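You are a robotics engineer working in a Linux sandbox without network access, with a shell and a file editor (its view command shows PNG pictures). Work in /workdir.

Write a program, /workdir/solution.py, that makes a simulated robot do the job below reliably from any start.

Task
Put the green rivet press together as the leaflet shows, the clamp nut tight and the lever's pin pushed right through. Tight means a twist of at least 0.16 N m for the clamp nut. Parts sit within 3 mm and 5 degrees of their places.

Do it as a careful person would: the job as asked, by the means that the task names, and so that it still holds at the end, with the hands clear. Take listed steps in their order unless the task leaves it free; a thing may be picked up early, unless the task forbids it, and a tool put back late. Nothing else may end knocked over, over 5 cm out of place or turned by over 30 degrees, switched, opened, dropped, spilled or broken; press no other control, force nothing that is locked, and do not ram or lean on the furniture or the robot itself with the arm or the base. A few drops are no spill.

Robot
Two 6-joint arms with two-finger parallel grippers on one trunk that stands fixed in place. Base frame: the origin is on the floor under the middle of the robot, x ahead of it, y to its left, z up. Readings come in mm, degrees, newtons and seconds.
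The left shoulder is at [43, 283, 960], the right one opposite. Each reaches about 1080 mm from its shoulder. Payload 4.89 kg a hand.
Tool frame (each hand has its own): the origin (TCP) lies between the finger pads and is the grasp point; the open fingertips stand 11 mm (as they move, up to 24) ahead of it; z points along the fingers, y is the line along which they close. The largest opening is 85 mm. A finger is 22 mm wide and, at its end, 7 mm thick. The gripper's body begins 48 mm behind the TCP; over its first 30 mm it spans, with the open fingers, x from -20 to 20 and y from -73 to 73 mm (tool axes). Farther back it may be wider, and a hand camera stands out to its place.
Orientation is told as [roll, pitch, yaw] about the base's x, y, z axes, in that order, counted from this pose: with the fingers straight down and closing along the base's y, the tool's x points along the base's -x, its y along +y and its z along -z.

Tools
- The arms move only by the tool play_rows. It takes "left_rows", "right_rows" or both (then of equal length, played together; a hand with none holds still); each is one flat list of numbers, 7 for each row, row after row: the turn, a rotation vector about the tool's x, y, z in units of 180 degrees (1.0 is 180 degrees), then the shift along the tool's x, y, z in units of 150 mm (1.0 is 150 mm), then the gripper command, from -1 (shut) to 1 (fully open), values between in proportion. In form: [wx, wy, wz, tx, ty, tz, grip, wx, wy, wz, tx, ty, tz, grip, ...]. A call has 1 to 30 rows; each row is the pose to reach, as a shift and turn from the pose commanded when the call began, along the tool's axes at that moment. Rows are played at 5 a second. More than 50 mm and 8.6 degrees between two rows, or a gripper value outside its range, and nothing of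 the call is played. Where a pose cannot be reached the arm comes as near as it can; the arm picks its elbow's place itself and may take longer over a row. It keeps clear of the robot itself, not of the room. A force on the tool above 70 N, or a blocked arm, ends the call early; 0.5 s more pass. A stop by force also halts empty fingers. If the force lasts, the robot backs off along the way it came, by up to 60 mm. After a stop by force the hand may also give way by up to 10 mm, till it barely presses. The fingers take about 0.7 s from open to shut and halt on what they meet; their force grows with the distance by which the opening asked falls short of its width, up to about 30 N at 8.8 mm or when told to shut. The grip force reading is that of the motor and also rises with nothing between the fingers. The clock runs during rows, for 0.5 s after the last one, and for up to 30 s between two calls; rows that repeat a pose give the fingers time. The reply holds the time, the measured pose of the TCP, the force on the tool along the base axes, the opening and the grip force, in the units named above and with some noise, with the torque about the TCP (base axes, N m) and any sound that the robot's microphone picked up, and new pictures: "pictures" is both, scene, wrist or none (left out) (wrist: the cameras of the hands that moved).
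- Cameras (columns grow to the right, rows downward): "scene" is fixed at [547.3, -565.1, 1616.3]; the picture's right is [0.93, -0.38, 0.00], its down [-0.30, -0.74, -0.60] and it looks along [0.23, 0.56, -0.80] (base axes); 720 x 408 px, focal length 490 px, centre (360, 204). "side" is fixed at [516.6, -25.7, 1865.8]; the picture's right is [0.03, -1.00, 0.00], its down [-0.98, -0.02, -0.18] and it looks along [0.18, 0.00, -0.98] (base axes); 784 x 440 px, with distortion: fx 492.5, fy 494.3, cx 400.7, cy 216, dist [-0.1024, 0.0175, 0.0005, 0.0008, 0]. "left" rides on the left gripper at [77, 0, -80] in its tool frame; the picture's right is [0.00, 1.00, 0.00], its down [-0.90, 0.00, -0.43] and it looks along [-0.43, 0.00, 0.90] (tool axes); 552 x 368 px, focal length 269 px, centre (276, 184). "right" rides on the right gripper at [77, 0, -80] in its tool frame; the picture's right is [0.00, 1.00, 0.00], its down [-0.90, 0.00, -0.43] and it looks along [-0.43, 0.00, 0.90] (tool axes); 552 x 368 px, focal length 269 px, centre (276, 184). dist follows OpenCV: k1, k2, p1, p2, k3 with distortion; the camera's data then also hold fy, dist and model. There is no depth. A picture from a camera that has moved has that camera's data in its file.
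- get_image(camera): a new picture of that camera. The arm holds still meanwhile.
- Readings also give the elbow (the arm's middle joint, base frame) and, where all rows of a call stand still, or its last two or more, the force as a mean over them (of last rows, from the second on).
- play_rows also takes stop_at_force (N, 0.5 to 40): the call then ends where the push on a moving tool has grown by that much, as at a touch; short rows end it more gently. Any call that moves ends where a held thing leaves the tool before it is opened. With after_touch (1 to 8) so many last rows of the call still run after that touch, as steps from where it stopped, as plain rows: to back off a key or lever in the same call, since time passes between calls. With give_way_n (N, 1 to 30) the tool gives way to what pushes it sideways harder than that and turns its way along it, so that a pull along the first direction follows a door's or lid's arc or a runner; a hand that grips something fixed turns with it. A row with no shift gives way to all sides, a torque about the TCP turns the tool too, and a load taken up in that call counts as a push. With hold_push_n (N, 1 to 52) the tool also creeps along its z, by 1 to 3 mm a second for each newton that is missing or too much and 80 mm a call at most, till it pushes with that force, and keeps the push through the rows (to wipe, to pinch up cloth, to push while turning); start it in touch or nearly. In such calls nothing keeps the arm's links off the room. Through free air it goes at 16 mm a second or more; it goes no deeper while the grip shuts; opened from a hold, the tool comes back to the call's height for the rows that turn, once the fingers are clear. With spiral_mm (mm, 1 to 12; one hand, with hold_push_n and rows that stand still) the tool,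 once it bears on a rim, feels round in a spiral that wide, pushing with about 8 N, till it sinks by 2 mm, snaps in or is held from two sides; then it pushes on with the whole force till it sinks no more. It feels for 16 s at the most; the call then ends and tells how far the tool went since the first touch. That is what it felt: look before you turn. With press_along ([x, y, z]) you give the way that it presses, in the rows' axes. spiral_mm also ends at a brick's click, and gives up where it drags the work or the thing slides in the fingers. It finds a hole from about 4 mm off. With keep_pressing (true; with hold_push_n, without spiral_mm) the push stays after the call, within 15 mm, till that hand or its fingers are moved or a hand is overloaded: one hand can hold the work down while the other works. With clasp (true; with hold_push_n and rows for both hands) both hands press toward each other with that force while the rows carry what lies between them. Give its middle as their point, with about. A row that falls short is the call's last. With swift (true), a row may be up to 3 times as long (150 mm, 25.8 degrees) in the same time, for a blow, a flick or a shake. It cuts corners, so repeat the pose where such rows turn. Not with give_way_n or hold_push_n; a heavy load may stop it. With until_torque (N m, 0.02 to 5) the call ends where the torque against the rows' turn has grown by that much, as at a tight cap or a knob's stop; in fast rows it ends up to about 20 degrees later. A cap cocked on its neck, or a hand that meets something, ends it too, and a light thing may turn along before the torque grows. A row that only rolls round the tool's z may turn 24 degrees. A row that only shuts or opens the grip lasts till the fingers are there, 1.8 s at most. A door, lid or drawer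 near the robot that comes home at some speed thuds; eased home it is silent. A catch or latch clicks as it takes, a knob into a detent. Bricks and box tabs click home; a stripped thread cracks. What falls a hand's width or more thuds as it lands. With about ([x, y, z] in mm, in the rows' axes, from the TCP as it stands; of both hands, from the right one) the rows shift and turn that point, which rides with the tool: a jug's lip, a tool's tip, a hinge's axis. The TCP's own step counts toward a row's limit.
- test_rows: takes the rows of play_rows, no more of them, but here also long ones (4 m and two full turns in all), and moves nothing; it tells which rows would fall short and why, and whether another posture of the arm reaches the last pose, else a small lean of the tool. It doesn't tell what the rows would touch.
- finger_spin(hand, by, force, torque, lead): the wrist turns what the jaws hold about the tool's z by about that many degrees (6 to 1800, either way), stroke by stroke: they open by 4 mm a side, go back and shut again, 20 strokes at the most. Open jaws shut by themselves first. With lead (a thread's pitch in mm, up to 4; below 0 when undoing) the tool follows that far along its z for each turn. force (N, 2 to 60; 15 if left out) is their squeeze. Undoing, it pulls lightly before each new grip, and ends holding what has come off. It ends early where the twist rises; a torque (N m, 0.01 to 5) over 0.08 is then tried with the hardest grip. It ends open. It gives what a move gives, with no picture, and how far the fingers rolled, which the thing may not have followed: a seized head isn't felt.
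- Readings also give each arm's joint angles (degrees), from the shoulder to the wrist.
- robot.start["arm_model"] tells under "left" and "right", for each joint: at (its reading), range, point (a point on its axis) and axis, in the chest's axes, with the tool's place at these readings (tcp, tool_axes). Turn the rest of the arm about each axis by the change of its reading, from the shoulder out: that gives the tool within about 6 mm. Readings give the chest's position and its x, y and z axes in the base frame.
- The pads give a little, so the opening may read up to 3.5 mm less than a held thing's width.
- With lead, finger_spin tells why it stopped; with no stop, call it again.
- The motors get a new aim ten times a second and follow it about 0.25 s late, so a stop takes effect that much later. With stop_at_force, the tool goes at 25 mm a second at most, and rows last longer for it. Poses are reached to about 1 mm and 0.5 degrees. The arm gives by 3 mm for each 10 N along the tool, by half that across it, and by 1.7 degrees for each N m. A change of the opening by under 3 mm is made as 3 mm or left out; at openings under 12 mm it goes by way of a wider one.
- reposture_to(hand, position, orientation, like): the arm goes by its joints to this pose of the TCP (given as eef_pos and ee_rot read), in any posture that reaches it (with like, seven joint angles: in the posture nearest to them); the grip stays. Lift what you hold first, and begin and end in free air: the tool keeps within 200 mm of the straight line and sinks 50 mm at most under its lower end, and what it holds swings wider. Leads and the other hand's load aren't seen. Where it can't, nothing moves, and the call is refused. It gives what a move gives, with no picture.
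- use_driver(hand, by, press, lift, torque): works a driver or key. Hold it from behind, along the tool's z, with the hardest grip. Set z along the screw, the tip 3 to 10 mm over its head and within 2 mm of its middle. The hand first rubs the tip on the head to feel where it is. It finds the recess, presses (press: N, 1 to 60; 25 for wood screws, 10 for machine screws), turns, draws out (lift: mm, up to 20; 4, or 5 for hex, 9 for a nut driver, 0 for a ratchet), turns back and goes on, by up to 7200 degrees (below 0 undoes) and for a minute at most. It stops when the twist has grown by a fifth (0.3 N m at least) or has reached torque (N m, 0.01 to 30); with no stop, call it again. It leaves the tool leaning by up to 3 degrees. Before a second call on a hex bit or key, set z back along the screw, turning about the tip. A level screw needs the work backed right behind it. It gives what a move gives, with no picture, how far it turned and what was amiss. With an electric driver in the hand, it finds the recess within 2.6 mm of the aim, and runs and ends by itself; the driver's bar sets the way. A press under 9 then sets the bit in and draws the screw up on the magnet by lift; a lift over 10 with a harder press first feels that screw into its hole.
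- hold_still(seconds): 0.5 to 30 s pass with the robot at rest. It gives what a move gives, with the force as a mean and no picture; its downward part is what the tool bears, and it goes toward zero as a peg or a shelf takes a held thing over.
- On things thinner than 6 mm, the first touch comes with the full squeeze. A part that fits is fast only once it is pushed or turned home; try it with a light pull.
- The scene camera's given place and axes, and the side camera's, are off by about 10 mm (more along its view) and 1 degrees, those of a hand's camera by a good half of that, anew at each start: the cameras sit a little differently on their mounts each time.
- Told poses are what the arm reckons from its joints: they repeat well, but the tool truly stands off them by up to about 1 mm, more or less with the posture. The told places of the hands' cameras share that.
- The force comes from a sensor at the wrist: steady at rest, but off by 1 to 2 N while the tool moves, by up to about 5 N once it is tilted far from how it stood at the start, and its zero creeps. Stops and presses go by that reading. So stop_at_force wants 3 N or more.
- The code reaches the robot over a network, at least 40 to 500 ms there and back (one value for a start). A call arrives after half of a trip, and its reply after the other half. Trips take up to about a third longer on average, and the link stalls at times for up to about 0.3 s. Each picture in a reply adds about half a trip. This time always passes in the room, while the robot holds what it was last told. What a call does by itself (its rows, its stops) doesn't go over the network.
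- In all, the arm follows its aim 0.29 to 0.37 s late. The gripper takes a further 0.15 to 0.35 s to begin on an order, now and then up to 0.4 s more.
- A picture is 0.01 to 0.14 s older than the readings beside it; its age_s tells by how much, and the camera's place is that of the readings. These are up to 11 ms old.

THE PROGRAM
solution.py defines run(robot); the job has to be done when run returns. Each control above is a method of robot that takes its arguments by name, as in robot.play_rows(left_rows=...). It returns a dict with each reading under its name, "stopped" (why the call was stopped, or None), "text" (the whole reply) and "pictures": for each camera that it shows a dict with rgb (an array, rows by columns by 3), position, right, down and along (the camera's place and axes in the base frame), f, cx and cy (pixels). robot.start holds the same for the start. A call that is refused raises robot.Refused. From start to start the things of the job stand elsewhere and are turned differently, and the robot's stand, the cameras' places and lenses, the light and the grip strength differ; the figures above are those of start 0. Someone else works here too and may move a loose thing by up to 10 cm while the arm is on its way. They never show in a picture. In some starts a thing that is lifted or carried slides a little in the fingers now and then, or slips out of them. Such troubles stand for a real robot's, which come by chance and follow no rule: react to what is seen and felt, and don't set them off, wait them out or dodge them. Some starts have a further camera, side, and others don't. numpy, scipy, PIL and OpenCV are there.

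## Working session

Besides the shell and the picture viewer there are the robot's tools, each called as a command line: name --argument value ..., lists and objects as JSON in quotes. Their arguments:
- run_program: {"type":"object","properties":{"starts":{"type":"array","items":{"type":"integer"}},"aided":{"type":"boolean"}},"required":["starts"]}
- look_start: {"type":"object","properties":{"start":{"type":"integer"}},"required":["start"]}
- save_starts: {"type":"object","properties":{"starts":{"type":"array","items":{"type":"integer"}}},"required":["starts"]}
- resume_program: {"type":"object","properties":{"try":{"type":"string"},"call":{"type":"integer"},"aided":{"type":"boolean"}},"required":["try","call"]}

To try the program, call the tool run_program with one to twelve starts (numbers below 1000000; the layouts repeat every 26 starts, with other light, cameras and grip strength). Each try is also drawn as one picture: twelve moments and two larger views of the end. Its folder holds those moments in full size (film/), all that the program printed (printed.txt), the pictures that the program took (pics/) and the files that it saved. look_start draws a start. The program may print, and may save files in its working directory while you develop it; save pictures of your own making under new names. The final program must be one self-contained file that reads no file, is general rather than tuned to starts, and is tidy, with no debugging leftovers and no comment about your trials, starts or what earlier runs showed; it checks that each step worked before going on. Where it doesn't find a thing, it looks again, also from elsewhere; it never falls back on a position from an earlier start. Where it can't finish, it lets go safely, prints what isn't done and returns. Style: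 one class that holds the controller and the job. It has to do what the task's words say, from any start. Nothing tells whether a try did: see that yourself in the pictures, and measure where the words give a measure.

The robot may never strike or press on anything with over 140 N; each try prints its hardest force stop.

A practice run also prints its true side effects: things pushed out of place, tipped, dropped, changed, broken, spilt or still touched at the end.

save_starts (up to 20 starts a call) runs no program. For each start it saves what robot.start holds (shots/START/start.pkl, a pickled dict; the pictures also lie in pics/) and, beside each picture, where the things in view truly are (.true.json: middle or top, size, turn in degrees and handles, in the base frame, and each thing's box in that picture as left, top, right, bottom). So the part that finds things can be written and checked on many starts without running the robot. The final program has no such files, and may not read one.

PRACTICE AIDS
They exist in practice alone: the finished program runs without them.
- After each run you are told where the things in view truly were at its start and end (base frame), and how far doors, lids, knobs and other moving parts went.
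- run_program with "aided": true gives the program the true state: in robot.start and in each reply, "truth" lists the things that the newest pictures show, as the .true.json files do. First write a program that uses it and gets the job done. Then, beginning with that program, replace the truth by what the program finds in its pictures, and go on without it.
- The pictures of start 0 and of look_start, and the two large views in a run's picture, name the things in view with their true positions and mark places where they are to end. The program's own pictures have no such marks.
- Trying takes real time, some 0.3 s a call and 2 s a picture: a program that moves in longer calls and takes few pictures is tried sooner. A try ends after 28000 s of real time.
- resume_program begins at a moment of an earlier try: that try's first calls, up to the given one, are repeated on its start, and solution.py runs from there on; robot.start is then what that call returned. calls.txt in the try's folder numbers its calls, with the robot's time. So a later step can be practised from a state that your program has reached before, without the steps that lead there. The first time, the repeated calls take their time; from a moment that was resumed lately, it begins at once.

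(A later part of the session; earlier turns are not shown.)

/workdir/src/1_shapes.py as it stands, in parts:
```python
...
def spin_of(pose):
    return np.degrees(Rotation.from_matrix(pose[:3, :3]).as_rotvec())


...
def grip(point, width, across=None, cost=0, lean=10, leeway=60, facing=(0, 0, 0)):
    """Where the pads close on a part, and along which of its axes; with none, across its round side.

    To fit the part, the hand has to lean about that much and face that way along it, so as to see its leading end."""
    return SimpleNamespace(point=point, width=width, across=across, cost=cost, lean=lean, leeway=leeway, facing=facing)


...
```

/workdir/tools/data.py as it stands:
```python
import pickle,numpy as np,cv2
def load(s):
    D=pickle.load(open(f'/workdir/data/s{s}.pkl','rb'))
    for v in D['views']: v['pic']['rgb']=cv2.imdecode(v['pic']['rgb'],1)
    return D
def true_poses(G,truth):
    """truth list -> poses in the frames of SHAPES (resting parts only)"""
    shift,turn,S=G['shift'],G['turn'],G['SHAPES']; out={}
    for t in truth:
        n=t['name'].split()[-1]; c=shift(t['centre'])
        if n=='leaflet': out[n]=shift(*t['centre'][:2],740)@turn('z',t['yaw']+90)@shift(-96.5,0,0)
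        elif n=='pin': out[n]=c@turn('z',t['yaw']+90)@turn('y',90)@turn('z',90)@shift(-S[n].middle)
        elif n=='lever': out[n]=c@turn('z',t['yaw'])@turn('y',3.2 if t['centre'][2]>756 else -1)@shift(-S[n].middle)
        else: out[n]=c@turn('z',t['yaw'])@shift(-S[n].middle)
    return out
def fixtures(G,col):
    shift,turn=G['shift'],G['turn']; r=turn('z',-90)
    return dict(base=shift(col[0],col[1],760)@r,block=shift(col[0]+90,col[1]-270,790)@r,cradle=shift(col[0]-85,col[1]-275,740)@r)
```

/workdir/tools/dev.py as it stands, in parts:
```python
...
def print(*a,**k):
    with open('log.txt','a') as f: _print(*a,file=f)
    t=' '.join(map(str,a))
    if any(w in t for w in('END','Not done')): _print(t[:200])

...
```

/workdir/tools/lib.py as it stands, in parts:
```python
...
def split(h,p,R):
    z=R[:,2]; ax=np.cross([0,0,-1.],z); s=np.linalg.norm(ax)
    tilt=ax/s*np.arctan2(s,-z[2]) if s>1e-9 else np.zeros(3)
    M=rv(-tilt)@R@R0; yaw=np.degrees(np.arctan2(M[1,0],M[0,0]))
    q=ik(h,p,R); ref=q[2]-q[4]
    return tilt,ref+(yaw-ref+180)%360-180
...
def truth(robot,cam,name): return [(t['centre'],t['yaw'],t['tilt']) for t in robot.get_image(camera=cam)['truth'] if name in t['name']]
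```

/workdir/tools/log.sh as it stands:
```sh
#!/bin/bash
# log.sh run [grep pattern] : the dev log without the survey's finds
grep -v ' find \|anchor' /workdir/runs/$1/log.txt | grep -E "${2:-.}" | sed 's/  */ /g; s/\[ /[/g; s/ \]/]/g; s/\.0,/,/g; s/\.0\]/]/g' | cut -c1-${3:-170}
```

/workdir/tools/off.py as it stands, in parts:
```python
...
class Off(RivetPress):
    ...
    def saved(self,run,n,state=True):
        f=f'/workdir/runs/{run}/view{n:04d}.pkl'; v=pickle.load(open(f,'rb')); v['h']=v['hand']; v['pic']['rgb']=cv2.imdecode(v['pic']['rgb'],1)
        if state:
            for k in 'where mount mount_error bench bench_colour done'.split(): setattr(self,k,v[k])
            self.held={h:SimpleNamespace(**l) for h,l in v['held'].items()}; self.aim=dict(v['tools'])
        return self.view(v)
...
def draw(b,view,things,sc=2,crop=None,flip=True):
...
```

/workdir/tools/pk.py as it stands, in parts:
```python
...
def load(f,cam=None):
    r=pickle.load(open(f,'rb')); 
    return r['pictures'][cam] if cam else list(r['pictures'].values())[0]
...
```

```bash
cd /workdir && tools/log.sh 038_start13 . 190 | sed -n '/^\[474/,/^\[575/p' | grep -v 'plan \|polish\|head \[' | head -50; ls runs/038_start9/pics | wc -l
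```

```text
[474 1072s] hold lever gap 9.9 shift [0.2 -0.1 -0.3] turn [-0. 0.7 -0.] sup 0.70 err [-0.3 -0.8 0.5] true [789, -165, 908] yaw -91 tilt 4
[474 1072s] push lever 0.7 [-0.3, 0.2, -2.3]
[479 1079s] hold pin gap 17.9 shift [0.1 -0.2 -0.4] turn [-0. -0. -0.] sup 0.86 err [0.6 -0.6 0.] true [739, -62, 902] yaw -91 tilt 89
[480 1080s] correct pin 1.76 [1.4 -0.5 -0.4] [-0. -0.4 0.4]
[481 1080s] hold pin gap 17.9 shift [0.2 -0.2 -0.5] turn [-0. -0. -0.] sup 0.85 err [1.3 -0.7 0.] true [740, -62, 902] yaw -90 tilt 90
[482 1082s] correct pin 0.59 [-0.2 -0.2 -0.1] [0. 0.3 -0.1]
[490 1098s] hold pin gap 17.9 shift [0.4 -0.2 -0.6] turn [-0. -0. -0.] sup 0.81 err [0.3 -0.8 0.5] true [775, -63, 901] yaw -90 tilt 89
[490 1098s] push pin PECKS 23.1 17.1 4.2 [-7.2, -0.3, 0.5]
[490 1098s] TROUBLE RuntimeError('the pin has shifted in the fingers') ['logged', 'hang_lever', 'insert', 'insert']
lever: the pin has shifted in the fingers
[503 1126s] ACROSS lever [770.9, -84.6, 978.4] [-0.3, -55, -15] 10s
[505 1126s] hold lever gap 9.9 shift [-0.3 -0. 0.2] turn [0. -0.3 -0.2] sup 0.74 err [0.2 -0.1 0.3] true [797, -193, 917] yaw -87 tilt 3
[506 1129s] correct lever 13.98 [-9.1 0.2 -2.4] [-0.5 0.1 -2.7]
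[508 1129s] hold lever gap 9.9 shift [0. 0. 0.3] turn [0. -0. 0.] sup 0.72 err [0.2 0. 0.1] true [789, -193, 914] yaw -90 tilt 4
[509 1132s] correct lever 2.83 [-1.9 0. 1.] [-0.1 -0.1 -0.4]
[511 1132s] hold lever gap 9.9 shift [-0. 0. 0.] turn [0. 0. -0.] sup 0.73 err [-0. -0.2 0.4] true [787, -193, 915] yaw -91 tilt 4
[512 1135s] correct lever 2.16 [1.2 0.2 -0.3] [0.3 0.1 0.4]
[514 1135s] hold lever gap 9.9 shift [0.1 -0. -0.] turn [0. -0. 0.] sup 0.70 err [-0.1 0.4 0.6] true [788, -193, 915] yaw -90 tilt 3
[515 1138s] correct lever 1.18 [-0.7 -0.2 -0.5] [-0.1 -0. -0.3]
[520 1147s] hold lever gap 9.9 shift [0. -0.1 -0.4] turn [-0. 0.8 -0.1] sup 0.70 err [-0.3 -0.2 0.3] true [789, -166, 908] yaw -91 tilt 4
[520 1147s] push lever PECKS 22.6 1.0 [0, 0, -2.6]
[525 1154s] hold pin gap 17.9 shift [-0.1 -0.3 -0.2] turn [0. 0. 0.] sup 0.78 DOUBT err [0.7 -0.3 0.9] true [739, -62, 902] yaw -91 tilt 88
[527 1154s] hold pin gap 17.9 shift [-0.1 -0.3 -0.2] turn [0. 0. 0.] sup 0.78 err [0.7 -0.3 0.9] true [739, -62, 902] yaw -91 tilt 88
[528 1156s] correct pin 1.44 [0.6 -0.5 -1.1] [-0. -0.3 -0.]
[530 1156s] hold pin gap 17.9 shift [0. -0.1 -0.] turn [0. 0. 0.] sup 0.81 err [1.3 -0.1 0.7] true [739, -63, 901] yaw -91 tilt 88
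[531 1158s] correct pin 0.71 [0.1 0.4 0.2] [-0. -0.3 0.]
[536 1169s] hold pin gap 17.9 shift [0.4 0.1 -0.5] turn [0. 0. -0.] sup 0.81 err [0.9 -0.5 0.9] true [774, -63, 901] yaw -91 tilt 89
[536 1169s] push pin PECKS 15.8 3.5 [-7.5, -0.1, 1]
[536 1169s] TROUBLE RuntimeError('the pin has shifted in the fingers') ['logged', 'hang_lever', 'insert', 'insert']
lever: the pin has shifted in the fingers
[550 1198s] ACROSS lever [770.8, -85.4, 978.3] [-0.2, -55.1, -14.7] 10s
[552 1198s] hold lever gap 9.9 shift [-0.2 -0. -0.5] turn [0. -0.2 -0.1] sup 0.78 err [0.1 0.4 0.8] true [797, -194, 917] yaw -87 tilt 3
[553 1202s] correct lever 15.03 [-9.6 0.7 -2.8] [-0.5 0. -3.]
[555 1202s] hold lever gap 9.9 shift [0.2 0. -0.2] turn [0. 0. -0.] sup 0.78 err [0.2 -0.7 1.2] true [788, -193, 914] yaw -90 tilt 4
[556 1205s] correct lever 1.18 [-0. 0.1 0.2] [0.4 0. 0.2]
[558 1210s] hold lever gap 9.9 shift [0.2 -0.1 -0.3] turn [-0. 0.4 0.] sup 0.70 err [0.3 -0.8 1.6] true [788, -165, 908] yaw -90 tilt 4
[558 1210s] push lever -0.1 [0.3, -0.3, -2.9]
[562 1216s] hold pin gap 17.9 shift [0. 0. -0.1] turn [0. 0. 0.1] sup 0.80 DOUBT err [1.1 -0.4 0.7] true [739, -62, 902] yaw -91 tilt 88
[564 1216s] hold pin gap 17.9 shift [-0. 0. -0.1] turn [0. 0. 0.] sup 0.82 err [1. -0.4 0.7] true [739, -62, 902] yaw -91 tilt 88
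[565 1218s] correct pin 0.94 [-0. -0. -0.9] [-0. -0.4 -0.4]
[567 1224s] hold pin gap 17.9 shift [0.3 0.1 -0.2] turn [0. 0. -0.] sup 0.80 err [1.1 -0.4 1.] true [776, -63, 901] yaw -91 tilt 89
[567 1224s] push pin 1.9 [-6.6, -0.2, 0.4]
[570 1229s] pinned True [0.1 -0.5 -0.6] [1.8, -1.6, -2.4]
[575 1240s] home False [1.7 2.5 -25.1] [-4.3, -1.5, 1.6]
356
```

```bash
cd /workdir && export OMP_NUM_THREADS=1 OPENBLAS_NUM_THREADS=1 && cat tools/mont.py && cat > tmp/t51.py <<'E'
exec(open('/workdir/tools/off.py').read())
b=Off(); ims=[]
for n in (455,479,503,570):
    v=b.saved('038_start9',n); ims.append(draw(b,v,{},sc=1)); l=b.held['right']; print(n,l.grip[:3,3],spin_of(l.grip),v.truth['lever'])
cv2.imwrite('/workdir/tmp/a.png',np.vstack([np.hstack(ims[:2]),np.hstack(ims[2:])]))
E
python tmp/t51.py; sed -n '450,458p;476,481p;500,505p' runs/038_start9/calls.txt
```

```text
import sys, cv2, numpy as np
def mont(files, out, cols=2, scale=1.0, labels=True):
    ims=[]
    for f in files:
        im=cv2.imread(f) if isinstance(f,str) else f
        if im is None: continue
        im=cv2.resize(im,None,fx=scale,fy=scale,interpolation=cv2.INTER_CUBIC if scale>1 else cv2.INTER_AREA)
        if labels and isinstance(f,str): cv2.putText(im,f[-32:],(3,12),cv2.FONT_HERSHEY_SIMPLEX,0.4,(0,255,255),1)
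        ims.append(im)
    h=max(i.shape[0] for i in ims); w=max(i.shape[1] for i in ims)
    rows=(len(ims)+cols-1)//cols
    M=np.zeros((rows*h,cols*w,3),np.uint8)
    for k,i in enumerate(ims):
        M[(k//cols)*h:(k//cols)*h+i.shape[0],(k%cols)*w:(k%cols)*w+i.shape[1]]=i
    cv2.imwrite(out,M)
if __name__=='__main__':
    mont(sys.argv[4:],sys.argv[1],int(sys.argv[2]),float(sys.argv[3]))
455 [115.5   0.   20.2] [176.9  -0.  -33.3] {'name': 'press lever', 'centre': [754.0, -266.0, 796.0], 'size': [225.0, 24.0, 24.0], 'yaw': 100.0, 'tilt': 2, 'foot_top_z': [782.0, 811.0]}
479 [115.7   0.   20.2] [176.7  -0.  -34.2] {'name': 'press lever', 'centre': [759.0, -266.0, 797.0], 'size': [225.0, 24.0, 24.0], 'yaw': 101.0, 'tilt': 1, 'foot_top_z': [783.0, 811.0]}
503 [115.7   0.   20.1] [176.7  -0.  -34.3] {'name': 'press lever', 'centre': [763.0, -266.0, 796.0], 'size': [225.0, 24.0, 24.0], 'yaw': 100.0, 'tilt': 1, 'foot_top_z': [782.0, 811.0]}
570 [115.7   0.   20.2] [176.8  -0.  -34. ] {'name': 'press lever', 'centre': [765.0, -271.0, 796.0], 'size': [225.0, 24.0, 24.0], 'yaw': 102.0, 'tilt': 1, 'foot_top_z': [782.0, 810.0]}
450 1072.5 s play_rows
451 1074.7 s play_rows
452 1076.5 s play_rows
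453 1078.8 s play_rows
454 1080.4 s play_rows
455 1080.5 s get_image
456 1083.4 s play_rows
457 1085.4 s play_rows
458 1088.1 s play_rows
476 1156.9 s play_rows
477 1159.1 s play_rows
478 1160.7 s play_rows
479 1160.8 s get_image
480 1163.3 s play_rows
481 1165.3 s play_rows
500 1237.2 s play_rows
501 1239.4 s play_rows
502 1241.0 s play_rows
503 1241.2 s get_image
504 1243.5 s play_rows
505 1245.6 s play_rows
```

View /workdir/tmp/a.png

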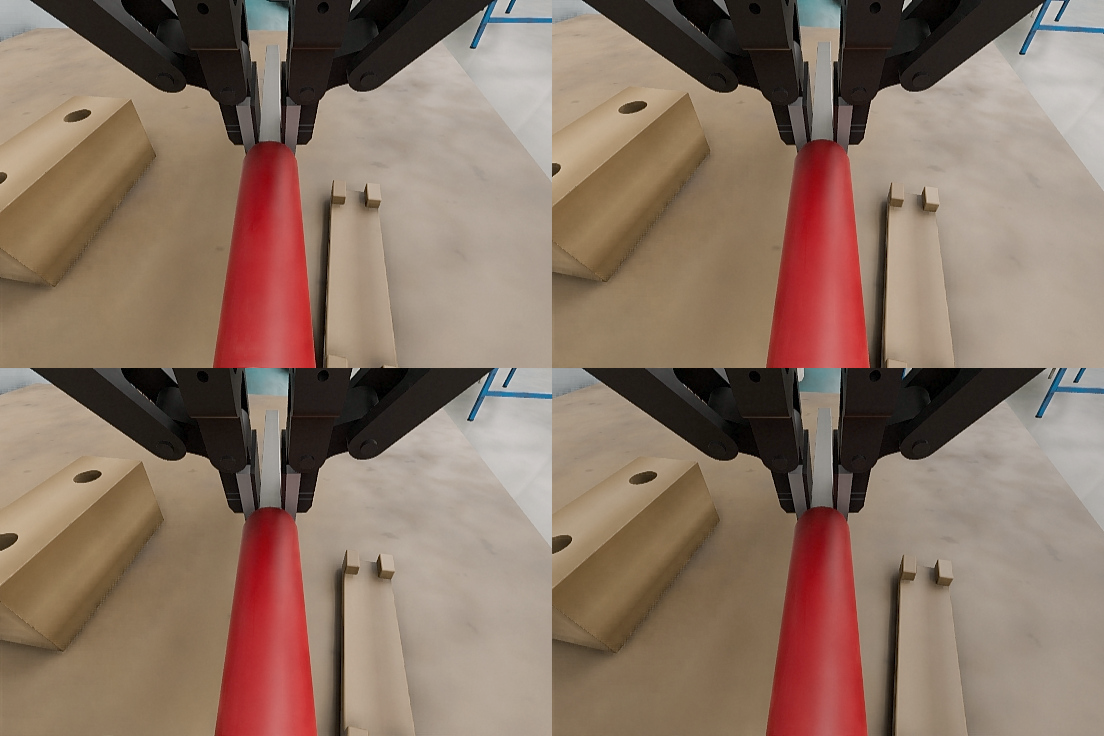

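```bash
cd /workdir && tools/log.sh 038_start11 . 170 | sed -n '/STEP fit spring/,/STEP hang/p' | grep -v 'plan \|polish'; echo; tools/log.sh 038_start8 . 170 | sed -n '/STEP fit spring/,/STEP hang/p' | grep -v 'plan \|polish'; echo;  tools/log.sh 038_start12 . 170 | sed -n '/STEP fit spring/,/STEP fit ram/p;/STEP fit die/,/STEP fit guard/p;/base \[/p' | grep -v 'polish'
```

```text
[349 933s] STEP fit spring cpu 160
[368 972s] hold spring gap 22.1 shift [0.1 -0.7 -0.6] turn [0. 0. -0.] sup 0.52 err [0.3 0.7 0.] true [996, -36, 800] yaw -146 tilt 0
[372 980s] head [-0.4 1.4 60.3] [0. 0.1 -1.1] sup 0.57 err [0.2 0.4 -0.1] true [790, 61, 866] yaw -91 tilt 1
[372 980s] hold spring gap 22.1 shift [0.3 -0.4 1.1] turn [0. 0. -0.] sup 0.64 err [-0.1 0.7 -1.7] true [789, -1, 873] yaw -102 tilt 9
[373 982s] correct spring 2.45 [-0. 0.8 2.3] [-0.4 0.1 -0.]
[374 982s] head [-0.6 0.5 60.3] [-0. 0.3 -0.6] sup 0.47 err [-0.2 0.5 -0.2] true [790, 61, 866] yaw -91 tilt 1
[374 982s] hold spring gap 22.1 shift [-0.4 -0.5 2.] turn [0. 0. -0.] sup 0.63 err [0.7 1.4 -2.5] true [789, 0, 876] yaw -102 tilt 9
[375 985s] correct spring 1.26 [-0.7 -1.1 -0.2] [0.2 -0. -0.]
[376 985s] head [-0.5 1.4 60.3] [0. 0.2 -1.2] sup 0.51 err [0.3 0.4 -0.2] true [790, 61, 866] yaw -91 tilt 1
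[376 985s] hold spring gap 22.1 shift [0.6 -0.5 -0.7] turn [0. 0. -0.] sup 0.49 err [-0.1 -0.3 -0.5] true [789, -1, 876] yaw -102 tilt 9
[377 987s] correct spring 2.77 [0. 1.6 -2.2] [0.2 -0. -0.]
[378 987s] head [-0.4 0.5 60.3] [0. 0.2 -0.7] sup 0.50 err [-0.3 0.3 -0.2] true [790, 61, 866] yaw -91 tilt 1
[378 987s] hold spring gap 22.1 shift [-0.3 -0.5 1.9] turn [0. 0. -0.] sup 0.60 err [0.5 1.8 -1.8] true [788, 0, 873] yaw -102 tilt 9
[379 989s] correct spring 2.77 [0.1 -1.3 2.2] [-0.4 -0.4 -0.]
[381 992s] head [-0.5 1.4 60.2] [0.1 0.2 -1.2] sup 0.54 err [0.2 0.5 -0.3] true [790, 61, 866] yaw -91 tilt 1
[381 992s] hold spring gap 22.1 shift [-0.2 -0.6 -0.4] turn [0. -0. -0.] sup 0.51 err [0.2 0.7 0.4] true [789, -1, 866] yaw -102 tilt 9
[381 992s] push spring -0.0 [0, 0.8, 0]
[384 996s] head [-0.5 1.4 60.2] [0. 0.2 -1.2] sup 0.59 err [0.2 0.4 -0.2] true [790, 61, 866] yaw -91 tilt 1
[384 996s] sits spring True [0. 0.1 -0.] sup 0.57 col 0.53 err [-0.2 -0.5 -1.8] true [789, 1, 866] yaw -102 tilt 15
[385 998s] STEP fit ram cpu 167
[397 1022s] hold ram gap 27.7 shift [0.3 -0.2 0.] turn [0. 0. -0.] sup 0.85 err [0.4 1.1 0.5] true [889, -50, 831] yaw -125 tilt 0
[400 1028s] head [-0.8 0.4 60.2] [0. 0.4 -0.8] sup 0.36 err [-0.4 0.6 -0.4] true [790, 61, 866] yaw -91 tilt 1
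[400 1028s] hold ram gap 27.7 shift [0.4 -0.1 -0.] turn [-0. 0. 0.] sup 0.72 err [-0.7 1.2 0.2] true [789, -1, 933] yaw -66 tilt 0
[401 1030s] correct ram 0.52 [0.1 -0.2 -0.3] [0.1 -0.2 -0.]
[420 1058s] push ram PECKS 85.8 86.0 85.9 85.6 85.1 85.7 86.1 [-0.5, -0.3, 0.3]
[420 1058s] TROUBLE RuntimeError('the ram does not go in') ['logged', 'fit', 'insert', 'insert']
ram: the ram does not go in
[429 1072s] head [-0.5 0.6 60.1] [-0. 0.4 -0.6] sup 0.68 err [-0.1 0.2 -0.5] true [790, 61, 866] yaw -91 tilt 1
[429 1072s] hold ram gap 27.7 shift [0.5 -0.1 -0.3] turn [-0. 0. 0.] sup 0.69 DOUBT err [0.1 1.3 0.9] true [788, -1, 933] yaw -81 tilt 0
[432 1081s] ACROSS ram [733.5, 95.5, 988.2] [-0.1, -55.1, -59.9] 8s
[434 1081s] head [-0.4 0.6 60.6] [0. 0.4 -0.4] sup 0.72 err [-0.1 0.1 -0.] true [790, 61, 866] yaw -91 tilt 1
[434 1081s] hold ram gap 27.7 shift [1. -0.1 -0.9] turn [-0. 0.1 0.] sup 0.78 err [-0.2 0.8 1.4] true [788, -1, 933] yaw -81 tilt 0
[435 1083s] correct ram 1.86 [1.5 0. -1.] [-0.1 -0. -0.]
[437 1083s] head [-0.4 0.5 60.6] [0. 0.4 -0.4] sup 0.73 err [-0.1 0.1 -0.] true [790, 61, 866] yaw -91 tilt 1
[437 1083s] hold ram gap 27.7 shift [0.1 -0. -0.1] turn [-0. 0. 0.] sup 0.79 err [-0.5 0.7 0.9] true [790, -2, 933] yaw -81 tilt 0
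[438 1085s] correct ram 1.41 [-0.5 0.6 -0.5] [0.4 -0.2 -0.]
[440 1085s] head [-0.3 0.8 60.5] [0. 0.4 -0.5] sup 0.74 err [0.1 0.1 -0.1] true [790, 61, 866] yaw -91 tilt 1
[440 1085s] hold ram gap 27.7 shift [-0.1 -0. 0.2] turn [-0. 0. 0.] sup 0.77 err [-0.2 0.5 1.1] true [789, -1, 932] yaw -81 tilt 0
[441 1087s] correct ram 0.75 [0.5 0.1 0.2] [-0. -0.1 -0.]
[457 1118s] head [-0.8 0.6 60.8] [-0.1 0.4 -0.7] sup 0.66 err [-0.2 0.5 0.2] true [790, 61, 866] yaw -91 tilt 1
[457 1118s] hold ram gap 27.7 shift [-0. 0. -0.5] turn [-0. 0. 0.] sup 0.65 err [0.1 0.9 0.8] true [789, 1, 845] yaw -81 tilt 2
[457 1118s] push ram PECKS 86.0 86.4 85.9 75.4 0.9 [0.5, -0.8, 1]
[462 1130s] head [-0.8 0.6 60.2] [-0. 0.3 -0.6] sup 0.65 err [-0.1 0.6 -0.3] true [790, 61, 866] yaw -91 tilt 1
[462 1130s] sits ram True [-0. 0. 0.1] sup 0.73 col 0.85 err [-0.9 -0.3 0.2] true [790, 1, 844] yaw -80 tilt 1
[463 1132s] STEP hang_lever cpu 177

[353 786s] STEP fit spring cpu 102
[365 805s] hold spring gap 21.7 shift [-0. 0.5 -0.8] turn [0. 0. -0.] sup 0.72 err [1.6 0.2 -1.5] true [931, 232, 800] yaw -142 tilt 0
[369 814s] head [-0.7 -0. 60.2] [-0. 0.2 -0.] sup 0.64 err [0.3 0.6 -1.3] true [790, 161, 866] yaw -90 tilt 1
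[369 814s] hold spring gap 21.7 shift [-0.3 0.4 0.1] turn [-0. -0. 0.] sup 0.72 err [0.1 1.3 -1.9] true [790, 98, 874] yaw -23 tilt 1
[370 816s] correct spring 1.45 [0.2 1.5 0.2] [-0.5 0.2 0.]
[371 816s] head [-0.7 -0.1 60.2] [-0. 0.3 0.] sup 0.62 err [0.2 0.4 -1.4] true [790, 161, 866] yaw -90 tilt 1
[371 816s] hold spring gap 21.7 shift [-0.3 0.5 0.] turn [-0. 0. 0.] sup 0.69 err [0.2 1.2 -2.] true [790, 99, 874] yaw -23 tilt 0
[372 818s] correct spring 0.27 [0. 0.1 -0.1] [0.2 0.1 0.]
[386 835s] head [-0.8 0.2 60.2] [0. 0.4 0.1] sup 0.63 err [0.5 0.5 -1.4] true [790, 161, 866] yaw -90 tilt 1
[386 835s] hold spring gap 21.7 shift [-0.9 0.4 0.3] turn [0. -0. -0.] sup 0.72 err [0.5 1.6 -2.7] true [790, 101, 867] yaw -20 tilt 3
[386 835s] push spring PECKS 2.3 2.3 2.1 2.0 1.6 [-0.2, -0.9, -0.8]
[389 839s] head [-0.7 0.5 60.2] [0. 0.2 -0.] sup 0.70 err [0.8 0.5 -1.3] true [790, 161, 866] yaw -90 tilt 1
[389 839s] sits spring True [-0.5 -0.4 -0.1] sup 0.73 col 0.64 err [0.2 1.1 -2.8] true [790, 99, 866] yaw -20 tilt 9
[390 840s] STEP fit ram cpu 107
[403 875s] hold ram gap 27.7 shift [-0.3 -0. -0.] turn [0.2 -0. -0.] sup 0.73 err [1.3 0.3 -1.2] true [828, -1, 832] yaw 177 tilt 0
[407 883s] head [-0.6 0.6 60.1] [-0. 0.4 -0.3] sup 0.70 err [0.7 0.3 -1.6] true [790, 161, 866] yaw -90 tilt 1
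[407 883s] hold ram gap 27.7 shift [-0.1 -0. -0.2] turn [0.1 0. -0.] sup 0.77 err [-0.2 1.4 -1.1] true [791, 99, 934] yaw -93 tilt 1
[408 884s] correct ram 1.68 [-0.5 -1.2 -1.1] [0.6 -0. -0.]
[409 884s] head [-0.7 0.6 60.1] [-0. 0.4 -0.3] sup 0.73 err [0.7 0.3 -1.6] true [790, 161, 866] yaw -90 tilt 1
[409 884s] hold ram gap 27.7 shift [-0.1 -0. -0.3] turn [0.1 0. -0.] sup 0.76 err [0.6 0.9 -1.1] true [789, 98, 933] yaw -93 tilt 1
[410 885s] correct ram 1.33 [1. 0.9 -0.] [0.1 0.1 0.]
[411 885s] head [-0.6 0.6 60.1] [-0. 0.4 -0.3] sup 0.74 err [0.8 0.3 -1.6] true [790, 161, 866] yaw -90 tilt 1
[411 885s] hold ram gap 27.7 shift [-0.1 -0. -0.3] turn [0.1 0. -0.] sup 0.75 err [0.2 0.7 -1.1] true [791, 100, 933] yaw -93 tilt 1
[412 886s] correct ram 1.20 [-0.6 -1. -0.1] [0.1 0.1 0.]
[416 901s] head [-0.7 0.5 60.3] [-0.1 0.3 0.1] sup 0.70 err [-0.1 0.5 -1.3] true [791, 161, 866] yaw -90 tilt 1
[416 901s] hold ram gap 27.7 shift [0.1 0.3 0.1] turn [0. -0. -0.] sup 0.74 err [-0.9 -0.6 -0.9] true [791, 100, 844] yaw -93 tilt 2
[416 901s] push ram 0.7 [0.1, -0.2, -0.6]
[419 905s] head [-0.7 0.7 60.1] [-0.1 0.3 -0.] sup 0.77 err [-0. 0.5 -1.4] true [791, 161, 866] yaw -90 tilt 1
[419 905s] sits ram True [-0.3 -0.4 -0.3] sup 0.78 col 0.86 err [0.7 0.1 -1.2] true [790, 100, 844] yaw -93 tilt 1
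[420 906s] STEP hang_lever cpu 123

[61 121s] base [790.3 200.3 758.8] -90.07
[84 233s] STEP fit die cpu 75
[84 233s] plan die right cost 3.6 open 40 w 22 pick [877.3 -70.2 819.6] yaw 0 lean 10 -> [787.9 98. 789.6] yaw 45 lean 10 29s
[99 272s] hold die gap 22.0 shift [-0.8 -0.2 -0.3] turn [-0. -0. 0.] sup 0.63 err [1.5 -0.3 -0.2] true [880, -71, 837] yaw -90 tilt 1
[104 279s] hold die gap 22.0 shift [-0.7 -0.1 -0.3] turn [-0. 0. 0.] sup 0.60 err [0.9 0.8 -0.9] true [789, 100, 784] yaw -45 tilt 1
[105 281s] correct die 0.55 [0.3 -0.4 -0.1] [-0.1 0.1 -0.]
[119 302s] hold die gap 22.0 shift [-0.5 -0.2 -0.6] turn [-0. 0. 0.] sup 0.53 err [0.7 1. -1.1] true [790, 100, 763] yaw -45 tilt 1
[119 302s] push die PECKS 12.3 13.5 13.5 13.4 -0.4 [0.1, 0.4, 1.1]
[122 306s] sits die True [0.4 0.5 0.3] sup 0.77 col 0.53 err [0.6 0.8 -0.7] true [790, 100, 763] yaw -46 tilt 0
[123 307s] STEP fit guard cpu 87
[352 838s] STEP fit spring cpu 113
[352 838s] plan spring right cost 3.1 open 40 w 22 pick [957.1 -11.5 775.7] yaw 15 lean 30 -> [787.2 91.6 885.2] yaw 74 lean 30 2s
[370 873s] hold spring gap 21.5 shift [-0.4 -0.2 0.1] turn [0. -0. -0.] sup 0.65 err [2.3 0.9 -1.4] true [965, -9, 800] yaw 142 tilt 0
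[374 881s] head [-0.3 0.5 60.2] [0. 0.6 -0.6] sup 0.38 err [0.4 0.2 -1.1] true [790, 161, 866] yaw -90 tilt 1
[374 881s] hold spring gap 21.5 shift [-0.1 -0.2 -0.2] turn [0. -0. -0.] sup 0.66 err [0.5 2.1 -1.3] true [789, 98, 873] yaw -158 tilt 0
[375 883s] correct spring 0.39 [0.2 0. 0.3] [0.2 0.1 0.]
[389 902s] head [-0.2 0. 60.1] [0. 0.2 -0.3] sup 0.33 err [0. 0.5 -0.9] true [790, 161, 866] yaw -90 tilt 1
[389 902s] hold spring gap 21.5 shift [-3.2 0.2 0.3] turn [-0. -0. 0.] sup 0.54 DOUBT err [0.6 4.2 -0.] true [789, 101, 864] yaw -158 tilt 1
[389 902s] push spring PECKS 3.1 3.4 3.2 3.1 0.2 [-0.2, 0.6, 2.4]
[392 907s] head [-0.3 0.6 60.1] [0. 0.1 -0.5] sup 0.40 err [0.5 0.5 -0.8] true [790, 161, 866] yaw -90 tilt 1
[392 907s] sits spring True [-0.9 0.6 1.3] sup 0.75 col 0.71 err [0. 1.1 1.1] true [789, 100, 864] yaw -157 tilt 1
[393 908s] STEP fit ram cpu 118
```

```bash
cd /workdir && export OMP_NUM_THREADS=1 OPENBLAS_NUM_THREADS=1 && cat > tools/final.py <<'E'
"""final truth (from the last pictures) relative to the nut"""
import sys,glob,pickle
for run in sys.argv[1:]:
    t={}
    for f in sorted(glob.glob(f'{run}/view*.pkl'))[-4:]: t.update(pickle.load(open(f,'rb'))['truth'])
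    if 'nut' not in t: print(run,'?'); continue
    c=t['nut']['centre']
    print(run[-10:],' '.join(f"{n}({t[n]['centre'][0]-c[0]:.0f},{t[n]['centre'][1]-c[1]:.0f},{t[n]['centre'][2]:.0f} t{t[n]['tilt']})" for n in 'die guard collar head spring ram lever pin'.split() if n in t))
E
python tools/final.py runs/031* runs/038*; grep -il 'sound\|heard\|thud\|click' runs/*/printed.txt | head; grep -ih 'sound\|heard\|thud\|click' runs/*/printed.txt | cut -c1-200 | sort | uniq -c | sort -rn | head
```

```text
031_start0 die(0,-100,763 t0) guard(0,-100,769 t0) collar(0,0,790 t0) head(0,-39,866 t1) spring(-1,-101,864 t1) ram(-1,-100,844 t1) lever(0,-166,898 t2) pin(-11,-64,901 t90)
031_start1 die(0,-100,763 t0) guard(-1,-99,769 t0) collar(-1,0,790 t0) head(0,-39,866 t1) spring(0,-99,864 t1) ram(-62,-220,750 t84) lever(-108,217,751 t9) pin(149,-361,748 t90)
031_start2 die(0,-100,763 t0) guard(0,-100,769 t0) collar(0,0,790 t0) head(0,-39,866 t1) spring(-1,-101,864 t1) ram(-1,-100,844 t1) lever(-1,-166,898 t2) pin(-11,-64,901 t90)
031_start4 die(0,-100,763 t0) guard(0,-100,769 t0) collar(0,0,790 t0) head(0,-40,866 t1) spring(0,-101,864 t1) ram(0,-100,844 t2) lever(0,-166,898 t3) pin(-10,-64,901 t90)
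031_start6 die(0,-100,763 t0) guard(0,-100,769 t0) collar(0,0,790 t0) head(0,-40,866 t1) spring(0,-101,864 t1) ram(0,-100,844 t1) lever(0,-166,898 t2) pin(-11,-64,901 t90)
031_start7 die(0,-100,763 t0) guard(0,-100,769 t0) collar(0,0,790 t0) head(0,-40,866 t1) spring(-1,-101,864 t1) ram(0,-101,844 t1) lever(0,-167,898 t2) pin(-11,-65,901 t90)
38_start10 die(0,-100,763 t0) guard(1,-100,769 t0) collar(0,0,790 t0) head(0,-40,866 t1) spring(1,-101,864 t1) ram(0,-100,844 t1) lever(0,-167,897 t3) pin(-10,-64,901 t90)
38_start11 die(0,-100,763 t0) guard(0,-100,769 t0) collar(0,-1,790 t0) head(0,-40,866 t1) spring(0,-100,864 t1) ram(0,-100,844 t1) lever(0,-167,898 t2) pin(-11,-64,901 t90)
38_start12 die(0,-100,763 t0) guard(0,-100,769 t0) collar(0,-1,790 t0) head(0,-40,866 t1) spring(0,-101,864 t1) ram(1,-100,844 t1) lever(0,-168,898 t2) pin(-11,-65,901 t90)
38_start13 die(0,-100,763 t0) guard(0,-100,769 t0) collar(0,-1,790 t0) head(0,-39,866 t1) spring(0,-101,864 t1) ram(0,-100,844 t1) lever(0,-166,898 t2) pin(-11,-63,901 t90)
038_start3 die(0,-100,763 t0) guard(0,-100,769 t0) collar(0,0,790 t0) head(0,-40,866 t1) spring(0,-101,864 t1) ram(1,-100,844 t1) lever(0,-166,897 t3) pin(-10,-64,901 t90)
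038_start5 die(0,-100,763 t0) guard(0,-100,769 t0) collar(0,0,790 t0) head(1,-40,866 t1) spring(1,-100,864 t1) ram(1,-100,844 t1) lever(0,-167,897 t3) pin(-10,-64,901 t90)
038_start8 die(0,-100,763 t0) guard(0,-100,769 t0) collar(0,0,790 t0) head(1,-40,866 t1) spring(2,-102,864 t1) ram(1,-101,844 t1) lever(1,-168,898 t2) pin(-10,-65,901 t90)
038_start9 die(0,-100,763 t0) guard(0,-101,769 t0) collar(0,-1,790 t0) head(1,-39,866 t1) spring(2,-101,864 t1) ram(1,-100,844 t1) lever(4,-193,914 t3) pin(24,-103,970 t117)
```

View /workdir/runs/038_start8/film.png

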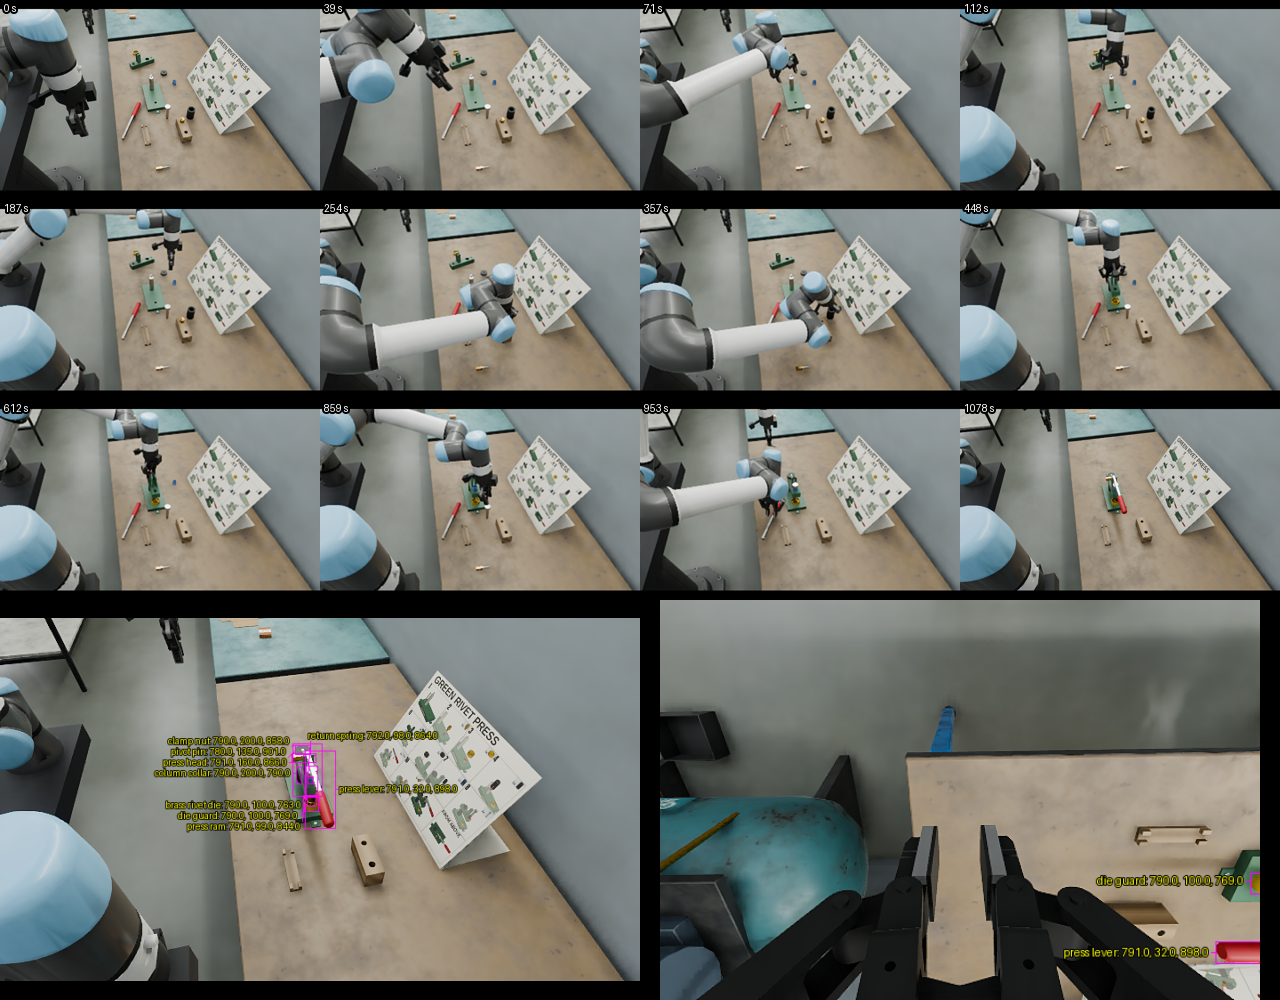

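```bash
cd /workdir && for s in 3 5 8 10 11 12 13; do echo == $s; tools/log.sh 038_start$s 'base \[' ; tools/log.sh 038_start$s . 170 | sed -n '/home /,$p' | grep 'head \[\|hold lever\|sits' | sed 's/shift.*sup/sup/' ; done
```

```text
== 3
[58 118s] base [789.9 200.2 760.5] -90.15
[465 1076s] head [0. 0.9 60.2] [-0. 0.5 1.1] sup 0.61 err [-0.5 -0.2 0.5] true [792, 161, 866] yaw -88 tilt 1
[465 1076s] hold lever gap 9.9 sup 0.69 err [-1.4 0.7 1.1] true [791, 34, 907] yaw -91 tilt 4
[468 1079s] head [0. 0.6 60.3] [-0. 0.5 1.2] sup 0.65 err [0.2 -0.2 0.6] true [791, 161, 866] yaw -89 tilt 1
[468 1079s] hold lever gap 9.9 sup 0.77 err [-0.2 0.1 1.3] true [791, 34, 907] yaw -90 tilt 4
[471 1082s] head [0.1 0.9 60.1] [-0. 0.5 0.4] sup 0.67 err [1. 0.7 0.5] true [790, 160, 866] yaw -90 tilt 1
[471 1082s] hold lever gap 9.9 sup 0.79 err [-0.5 -0.1 0.4] true [790, 34, 908] yaw -90 tilt 4
[476 1090s] head [0. 0.6 60.2] [0.1 0.6 0.2] sup 0.66 err [0.4 0.7 0.4] true [790, 160, 866] yaw -90 tilt 1
[476 1090s] sits lever True [0.5 0.1 -0.4] sup 0.76 col 0.18 err [-0. 0.6 1.1] true [790, 34, 897] yaw -90 tilt 3
== 5
[57 119s] base [790.1 0.7 759.7] -89.92
[499 1163s] head [0.1 0.6 60.4] [0.1 0.6 2.5] sup 0.73 err [0.4 1.1 -0.1] true [792, -40, 866] yaw -88 tilt 1
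[499 1163s] hold lever gap 10.0 sup 0.75 err [0.1 0.5 0.4] true [792, -166, 906] yaw -91 tilt 4
[502 1166s] head [0.1 0.4 60.4] [0.1 0.6 1.6] sup 0.69 err [0.6 1.1 -0.1] true [791, -40, 866] yaw -88 tilt 1
[502 1166s] hold lever gap 10.0 sup 0.71 err [0.3 0.7 0.5] true [791, -166, 906] yaw -90 tilt 4
[505 1170s] head [0.1 0.5 60.3] [0. 0.6 1.1] sup 0.61 err [0.4 1.1 -0.2] true [791, -40, 866] yaw -89 tilt 1
[505 1170s] hold lever gap 10.0 sup 0.80 err [0.6 2.2 -0.4] true [790, -167, 907] yaw -90 tilt 4
[510 1178s] head [0. 0.7 60.3] [0.1 0.6 0.4] sup 0.72 err [0.1 1.1 -0.3] true [791, -40, 866] yaw -90 tilt 1
[510 1178s] sits lever True [-0. 0.3 -0.2] sup 0.75 col 0.39 err [0.2 2.3 0.5] true [790, -167, 897] yaw -90 tilt 3
== 8
[62 117s] base [790.3 200. 758.3] -90.01
[505 1049s] head [0. 0.6 60.5] [0.1 0.6 2.2] sup 0.74 err [0.4 0.5 -1.3] true [792, 160, 866] yaw -88 tilt 1
[505 1049s] hold lever gap 9.9 sup 0.83 err [0.9 -0.5 -0.8] true [792, 33, 906] yaw -90 tilt 3
[508 1052s] head [0.1 0.6 60.3] [0.1 0.6 1.4] sup 0.72 err [0.8 0.5 -1.4] true [791, 160, 866] yaw -89 tilt 1
[508 1052s] hold lever gap 9.9 sup 0.84 err [-0.1 -0.6 -0.5] true [791, 33, 906] yaw -90 tilt 3
[511 1054s] head [0.1 0.6 60.3] [0. 0.6 0.9] sup 0.72 err [0.5 0.4 -1.5] true [791, 160, 866] yaw -89 tilt 1
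[511 1054s] hold lever gap 9.9 sup 0.84 err [-0.1 -1. -0.5] true [790, 33, 906] yaw -90 tilt 3
[516 1062s] head [0.1 0.3 60.5] [0. 0.5 0.8] sup 0.74 err [0.2 0.5 -1.3] true [791, 160, 866] yaw -89 tilt 1
[516 1062s] sits lever True [1.2 -0.5 0.4] sup 0.77 col 0.28 err [0.5 1.9 -1.2] true [791, 32, 898] yaw -90 tilt 2
== 10
[62 137s] base [789.9 150.6 759.9] -89.94
[513 1246s] head [0.3 0.7 60.4] [0. 0.5 2.] sup 0.70 err [-0.1 1. 0.3] true [792, 110, 866] yaw -88 tilt 1
[513 1246s] hold lever gap 9.9 sup 0.72 err [-0.5 -0. 0.7] true [792, -16, 907] yaw -91 tilt 4
[516 1250s] head [0.3 0.6 60.3] [0.1 0.5 1.4] sup 0.73 err [0.4 0.9 0.2] true [791, 110, 866] yaw -89 tilt 1
[516 1250s] hold lever gap 9.9 sup 0.69 err [0. -0.6 0.7] true [791, -16, 907] yaw -90 tilt 4
[519 1254s] head [0.3 0.4 60.4] [0.1 0.4 0.4] sup 0.72 err [0.5 1. 0.3] true [790, 110, 866] yaw -90 tilt 1
[519 1254s] hold lever gap 9.9 sup 0.71 err [0.1 -0.4 1.] true [790, -16, 907] yaw -90 tilt 4
[524 1263s] head [0.2 0.5 60.4] [0.1 0.6 0.2] sup 0.72 err [0.5 1. 0.2] true [790, 110, 866] yaw -90 tilt 1
[524 1263s] sits lever True [0.3 -0.2 -0.1] sup 0.80 col 0.21 err [0.4 1.8 0.9] true [790, -17, 897] yaw -90 tilt 3
== 11
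[58 124s] base [789.8 100.1 759.4] -90.16
[602 1407s] head [-0.1 0.8 60.3] [0. 0.6 2.4] sup 0.68 err [0.1 -0.3 -0.4] true [792, 61, 866] yaw -88 tilt 1
[602 1407s] hold lever gap 9.9 sup 0.62 err [-0.1 0.3 -0.3] true [790, -66, 906] yaw -92 tilt 3
[605 1410s] head [0.1 0.4 60.5] [0. 0.5 0.9] sup 0.54 err [-0.3 -0.4 -0.2] true [791, 61, 866] yaw -89 tilt 1
[605 1410s] hold lever gap 9.9 sup 0.63 err [0.5 0.7 -0.1] true [790, -66, 906] yaw -90 tilt 3
[608 1414s] head [0.1 0.5 60.4] [0.1 0.5 0.1] sup 0.46 err [0.2 -0.4 -0.3] true [790, 61, 866] yaw -90 tilt 1
[608 1414s] hold lever gap 9.9 sup 0.62 err [0.2 0.6 0.1] true [789, -66, 906] yaw -90 tilt 3
[613 1422s] head [0. 0.5 60.4] [0.1 0.5 0.] sup 0.73 err [0.1 0.6 -0.3] true [790, 60, 866] yaw -90 tilt 1
[613 1422s] sits lever True [0.5 0.1 0.2] sup 0.82 col 0.42 err [-0.1 1.5 -0.3] true [790, -67, 898] yaw -90 tilt 2
== 12
[61 121s] base [790.3 200.3 758.8] -90.07
[530 1183s] head [0. 0.8 60.1] [0.1 0.6 2.6] sup 0.65 err [0.8 0.8 -1.3] true [792, 160, 866] yaw -88 tilt 1
[530 1183s] hold lever gap 9.9 sup 0.62 err [0.2 0.8 -0.8] true [791, 33, 905] yaw -91 tilt 2
[533 1187s] head [0.1 0.8 60.] [0. 0.6 2.] sup 0.53 err [1.4 0.8 -1.3] true [791, 160, 866] yaw -89 tilt 1
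[533 1187s] hold lever gap 9.9 sup 0.64 err [0.6 1. -0.2] true [790, 33, 904] yaw -90 tilt 2
[536 1190s] head [0.1 0.6 60.1] [0. 0.5 1.9] sup 0.49 err [1.1 0.9 -1.2] true [791, 160, 866] yaw -89 tilt 1
[536 1190s] hold lever gap 9.9 sup 0.61 err [0.6 0.9 -0.2] true [790, 33, 904] yaw -90 tilt 2
[539 1193s] head [0. 0.6 60.] [0. 0.6 1.3] sup 0.54 err [1.7 0.9 -1.4] true [790, 160, 866] yaw -90 tilt 1
[539 1193s] hold lever gap 9.9 sup 0.65 err [0.4 1.9 -0.] true [789, 32, 904] yaw -90 tilt 2
[544 1201s] head [0.1 0.6 60.] [0.1 0.5 -0.] sup 0.71 err [0.8 0.9 -1.3] true [790, 160, 866] yaw -90 tilt 1
[544 1201s] sits lever True [0.2 -0.5 0.1] sup 0.84 col 0.42 err [0.4 2.2 -1.] true [790, 32, 898] yaw -90 tilt 2
== 13
[61 120s] base [789.9 0.3 760.1] -90.18
[579 1244s] head [-0.3 0.8 60.5] [-0. 0.6 2.] sup 0.66 err [-0. 0.2 0.4] true [792, -39, 866] yaw -88 tilt 1
[579 1244s] hold lever gap 9.9 sup 0.71 err [-0.4 -0.2 0.9] true [790, -165, 906] yaw -92 tilt 3
[582 1247s] head [-0.1 0.5 60.5] [-0. 0.3 0.6] sup 0.72 err [-0.2 0.2 0.6] true [791, -39, 866] yaw -89 tilt 1
[582 1247s] hold lever gap 9.9 sup 0.74 err [-0. -0.2 1.] true [790, -165, 906] yaw -90 tilt 3
[585 1250s] head [-0.1 0.2 60.6] [0.1 0.3 -0.2] sup 0.72 err [-0.2 0.1 0.7] true [790, -39, 866] yaw -90 tilt 1
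[585 1250s] hold lever gap 9.9 sup 0.74 err [-0.5 -0.1 1.3] true [790, -165, 906] yaw -90 tilt 3
[590 1258s] head [-0.2 0.8 60.5] [0.1 0.6 -0.1] sup 0.77 err [0.5 0. 0.4] true [790, -39, 866] yaw -90 tilt 1
[590 1258s] sits lever True [0.3 0.6 0.2] sup 0.84 col 0.44 err [-0.3 1.3 0.3] true [790, -166, 898] yaw -90 tilt 2
```

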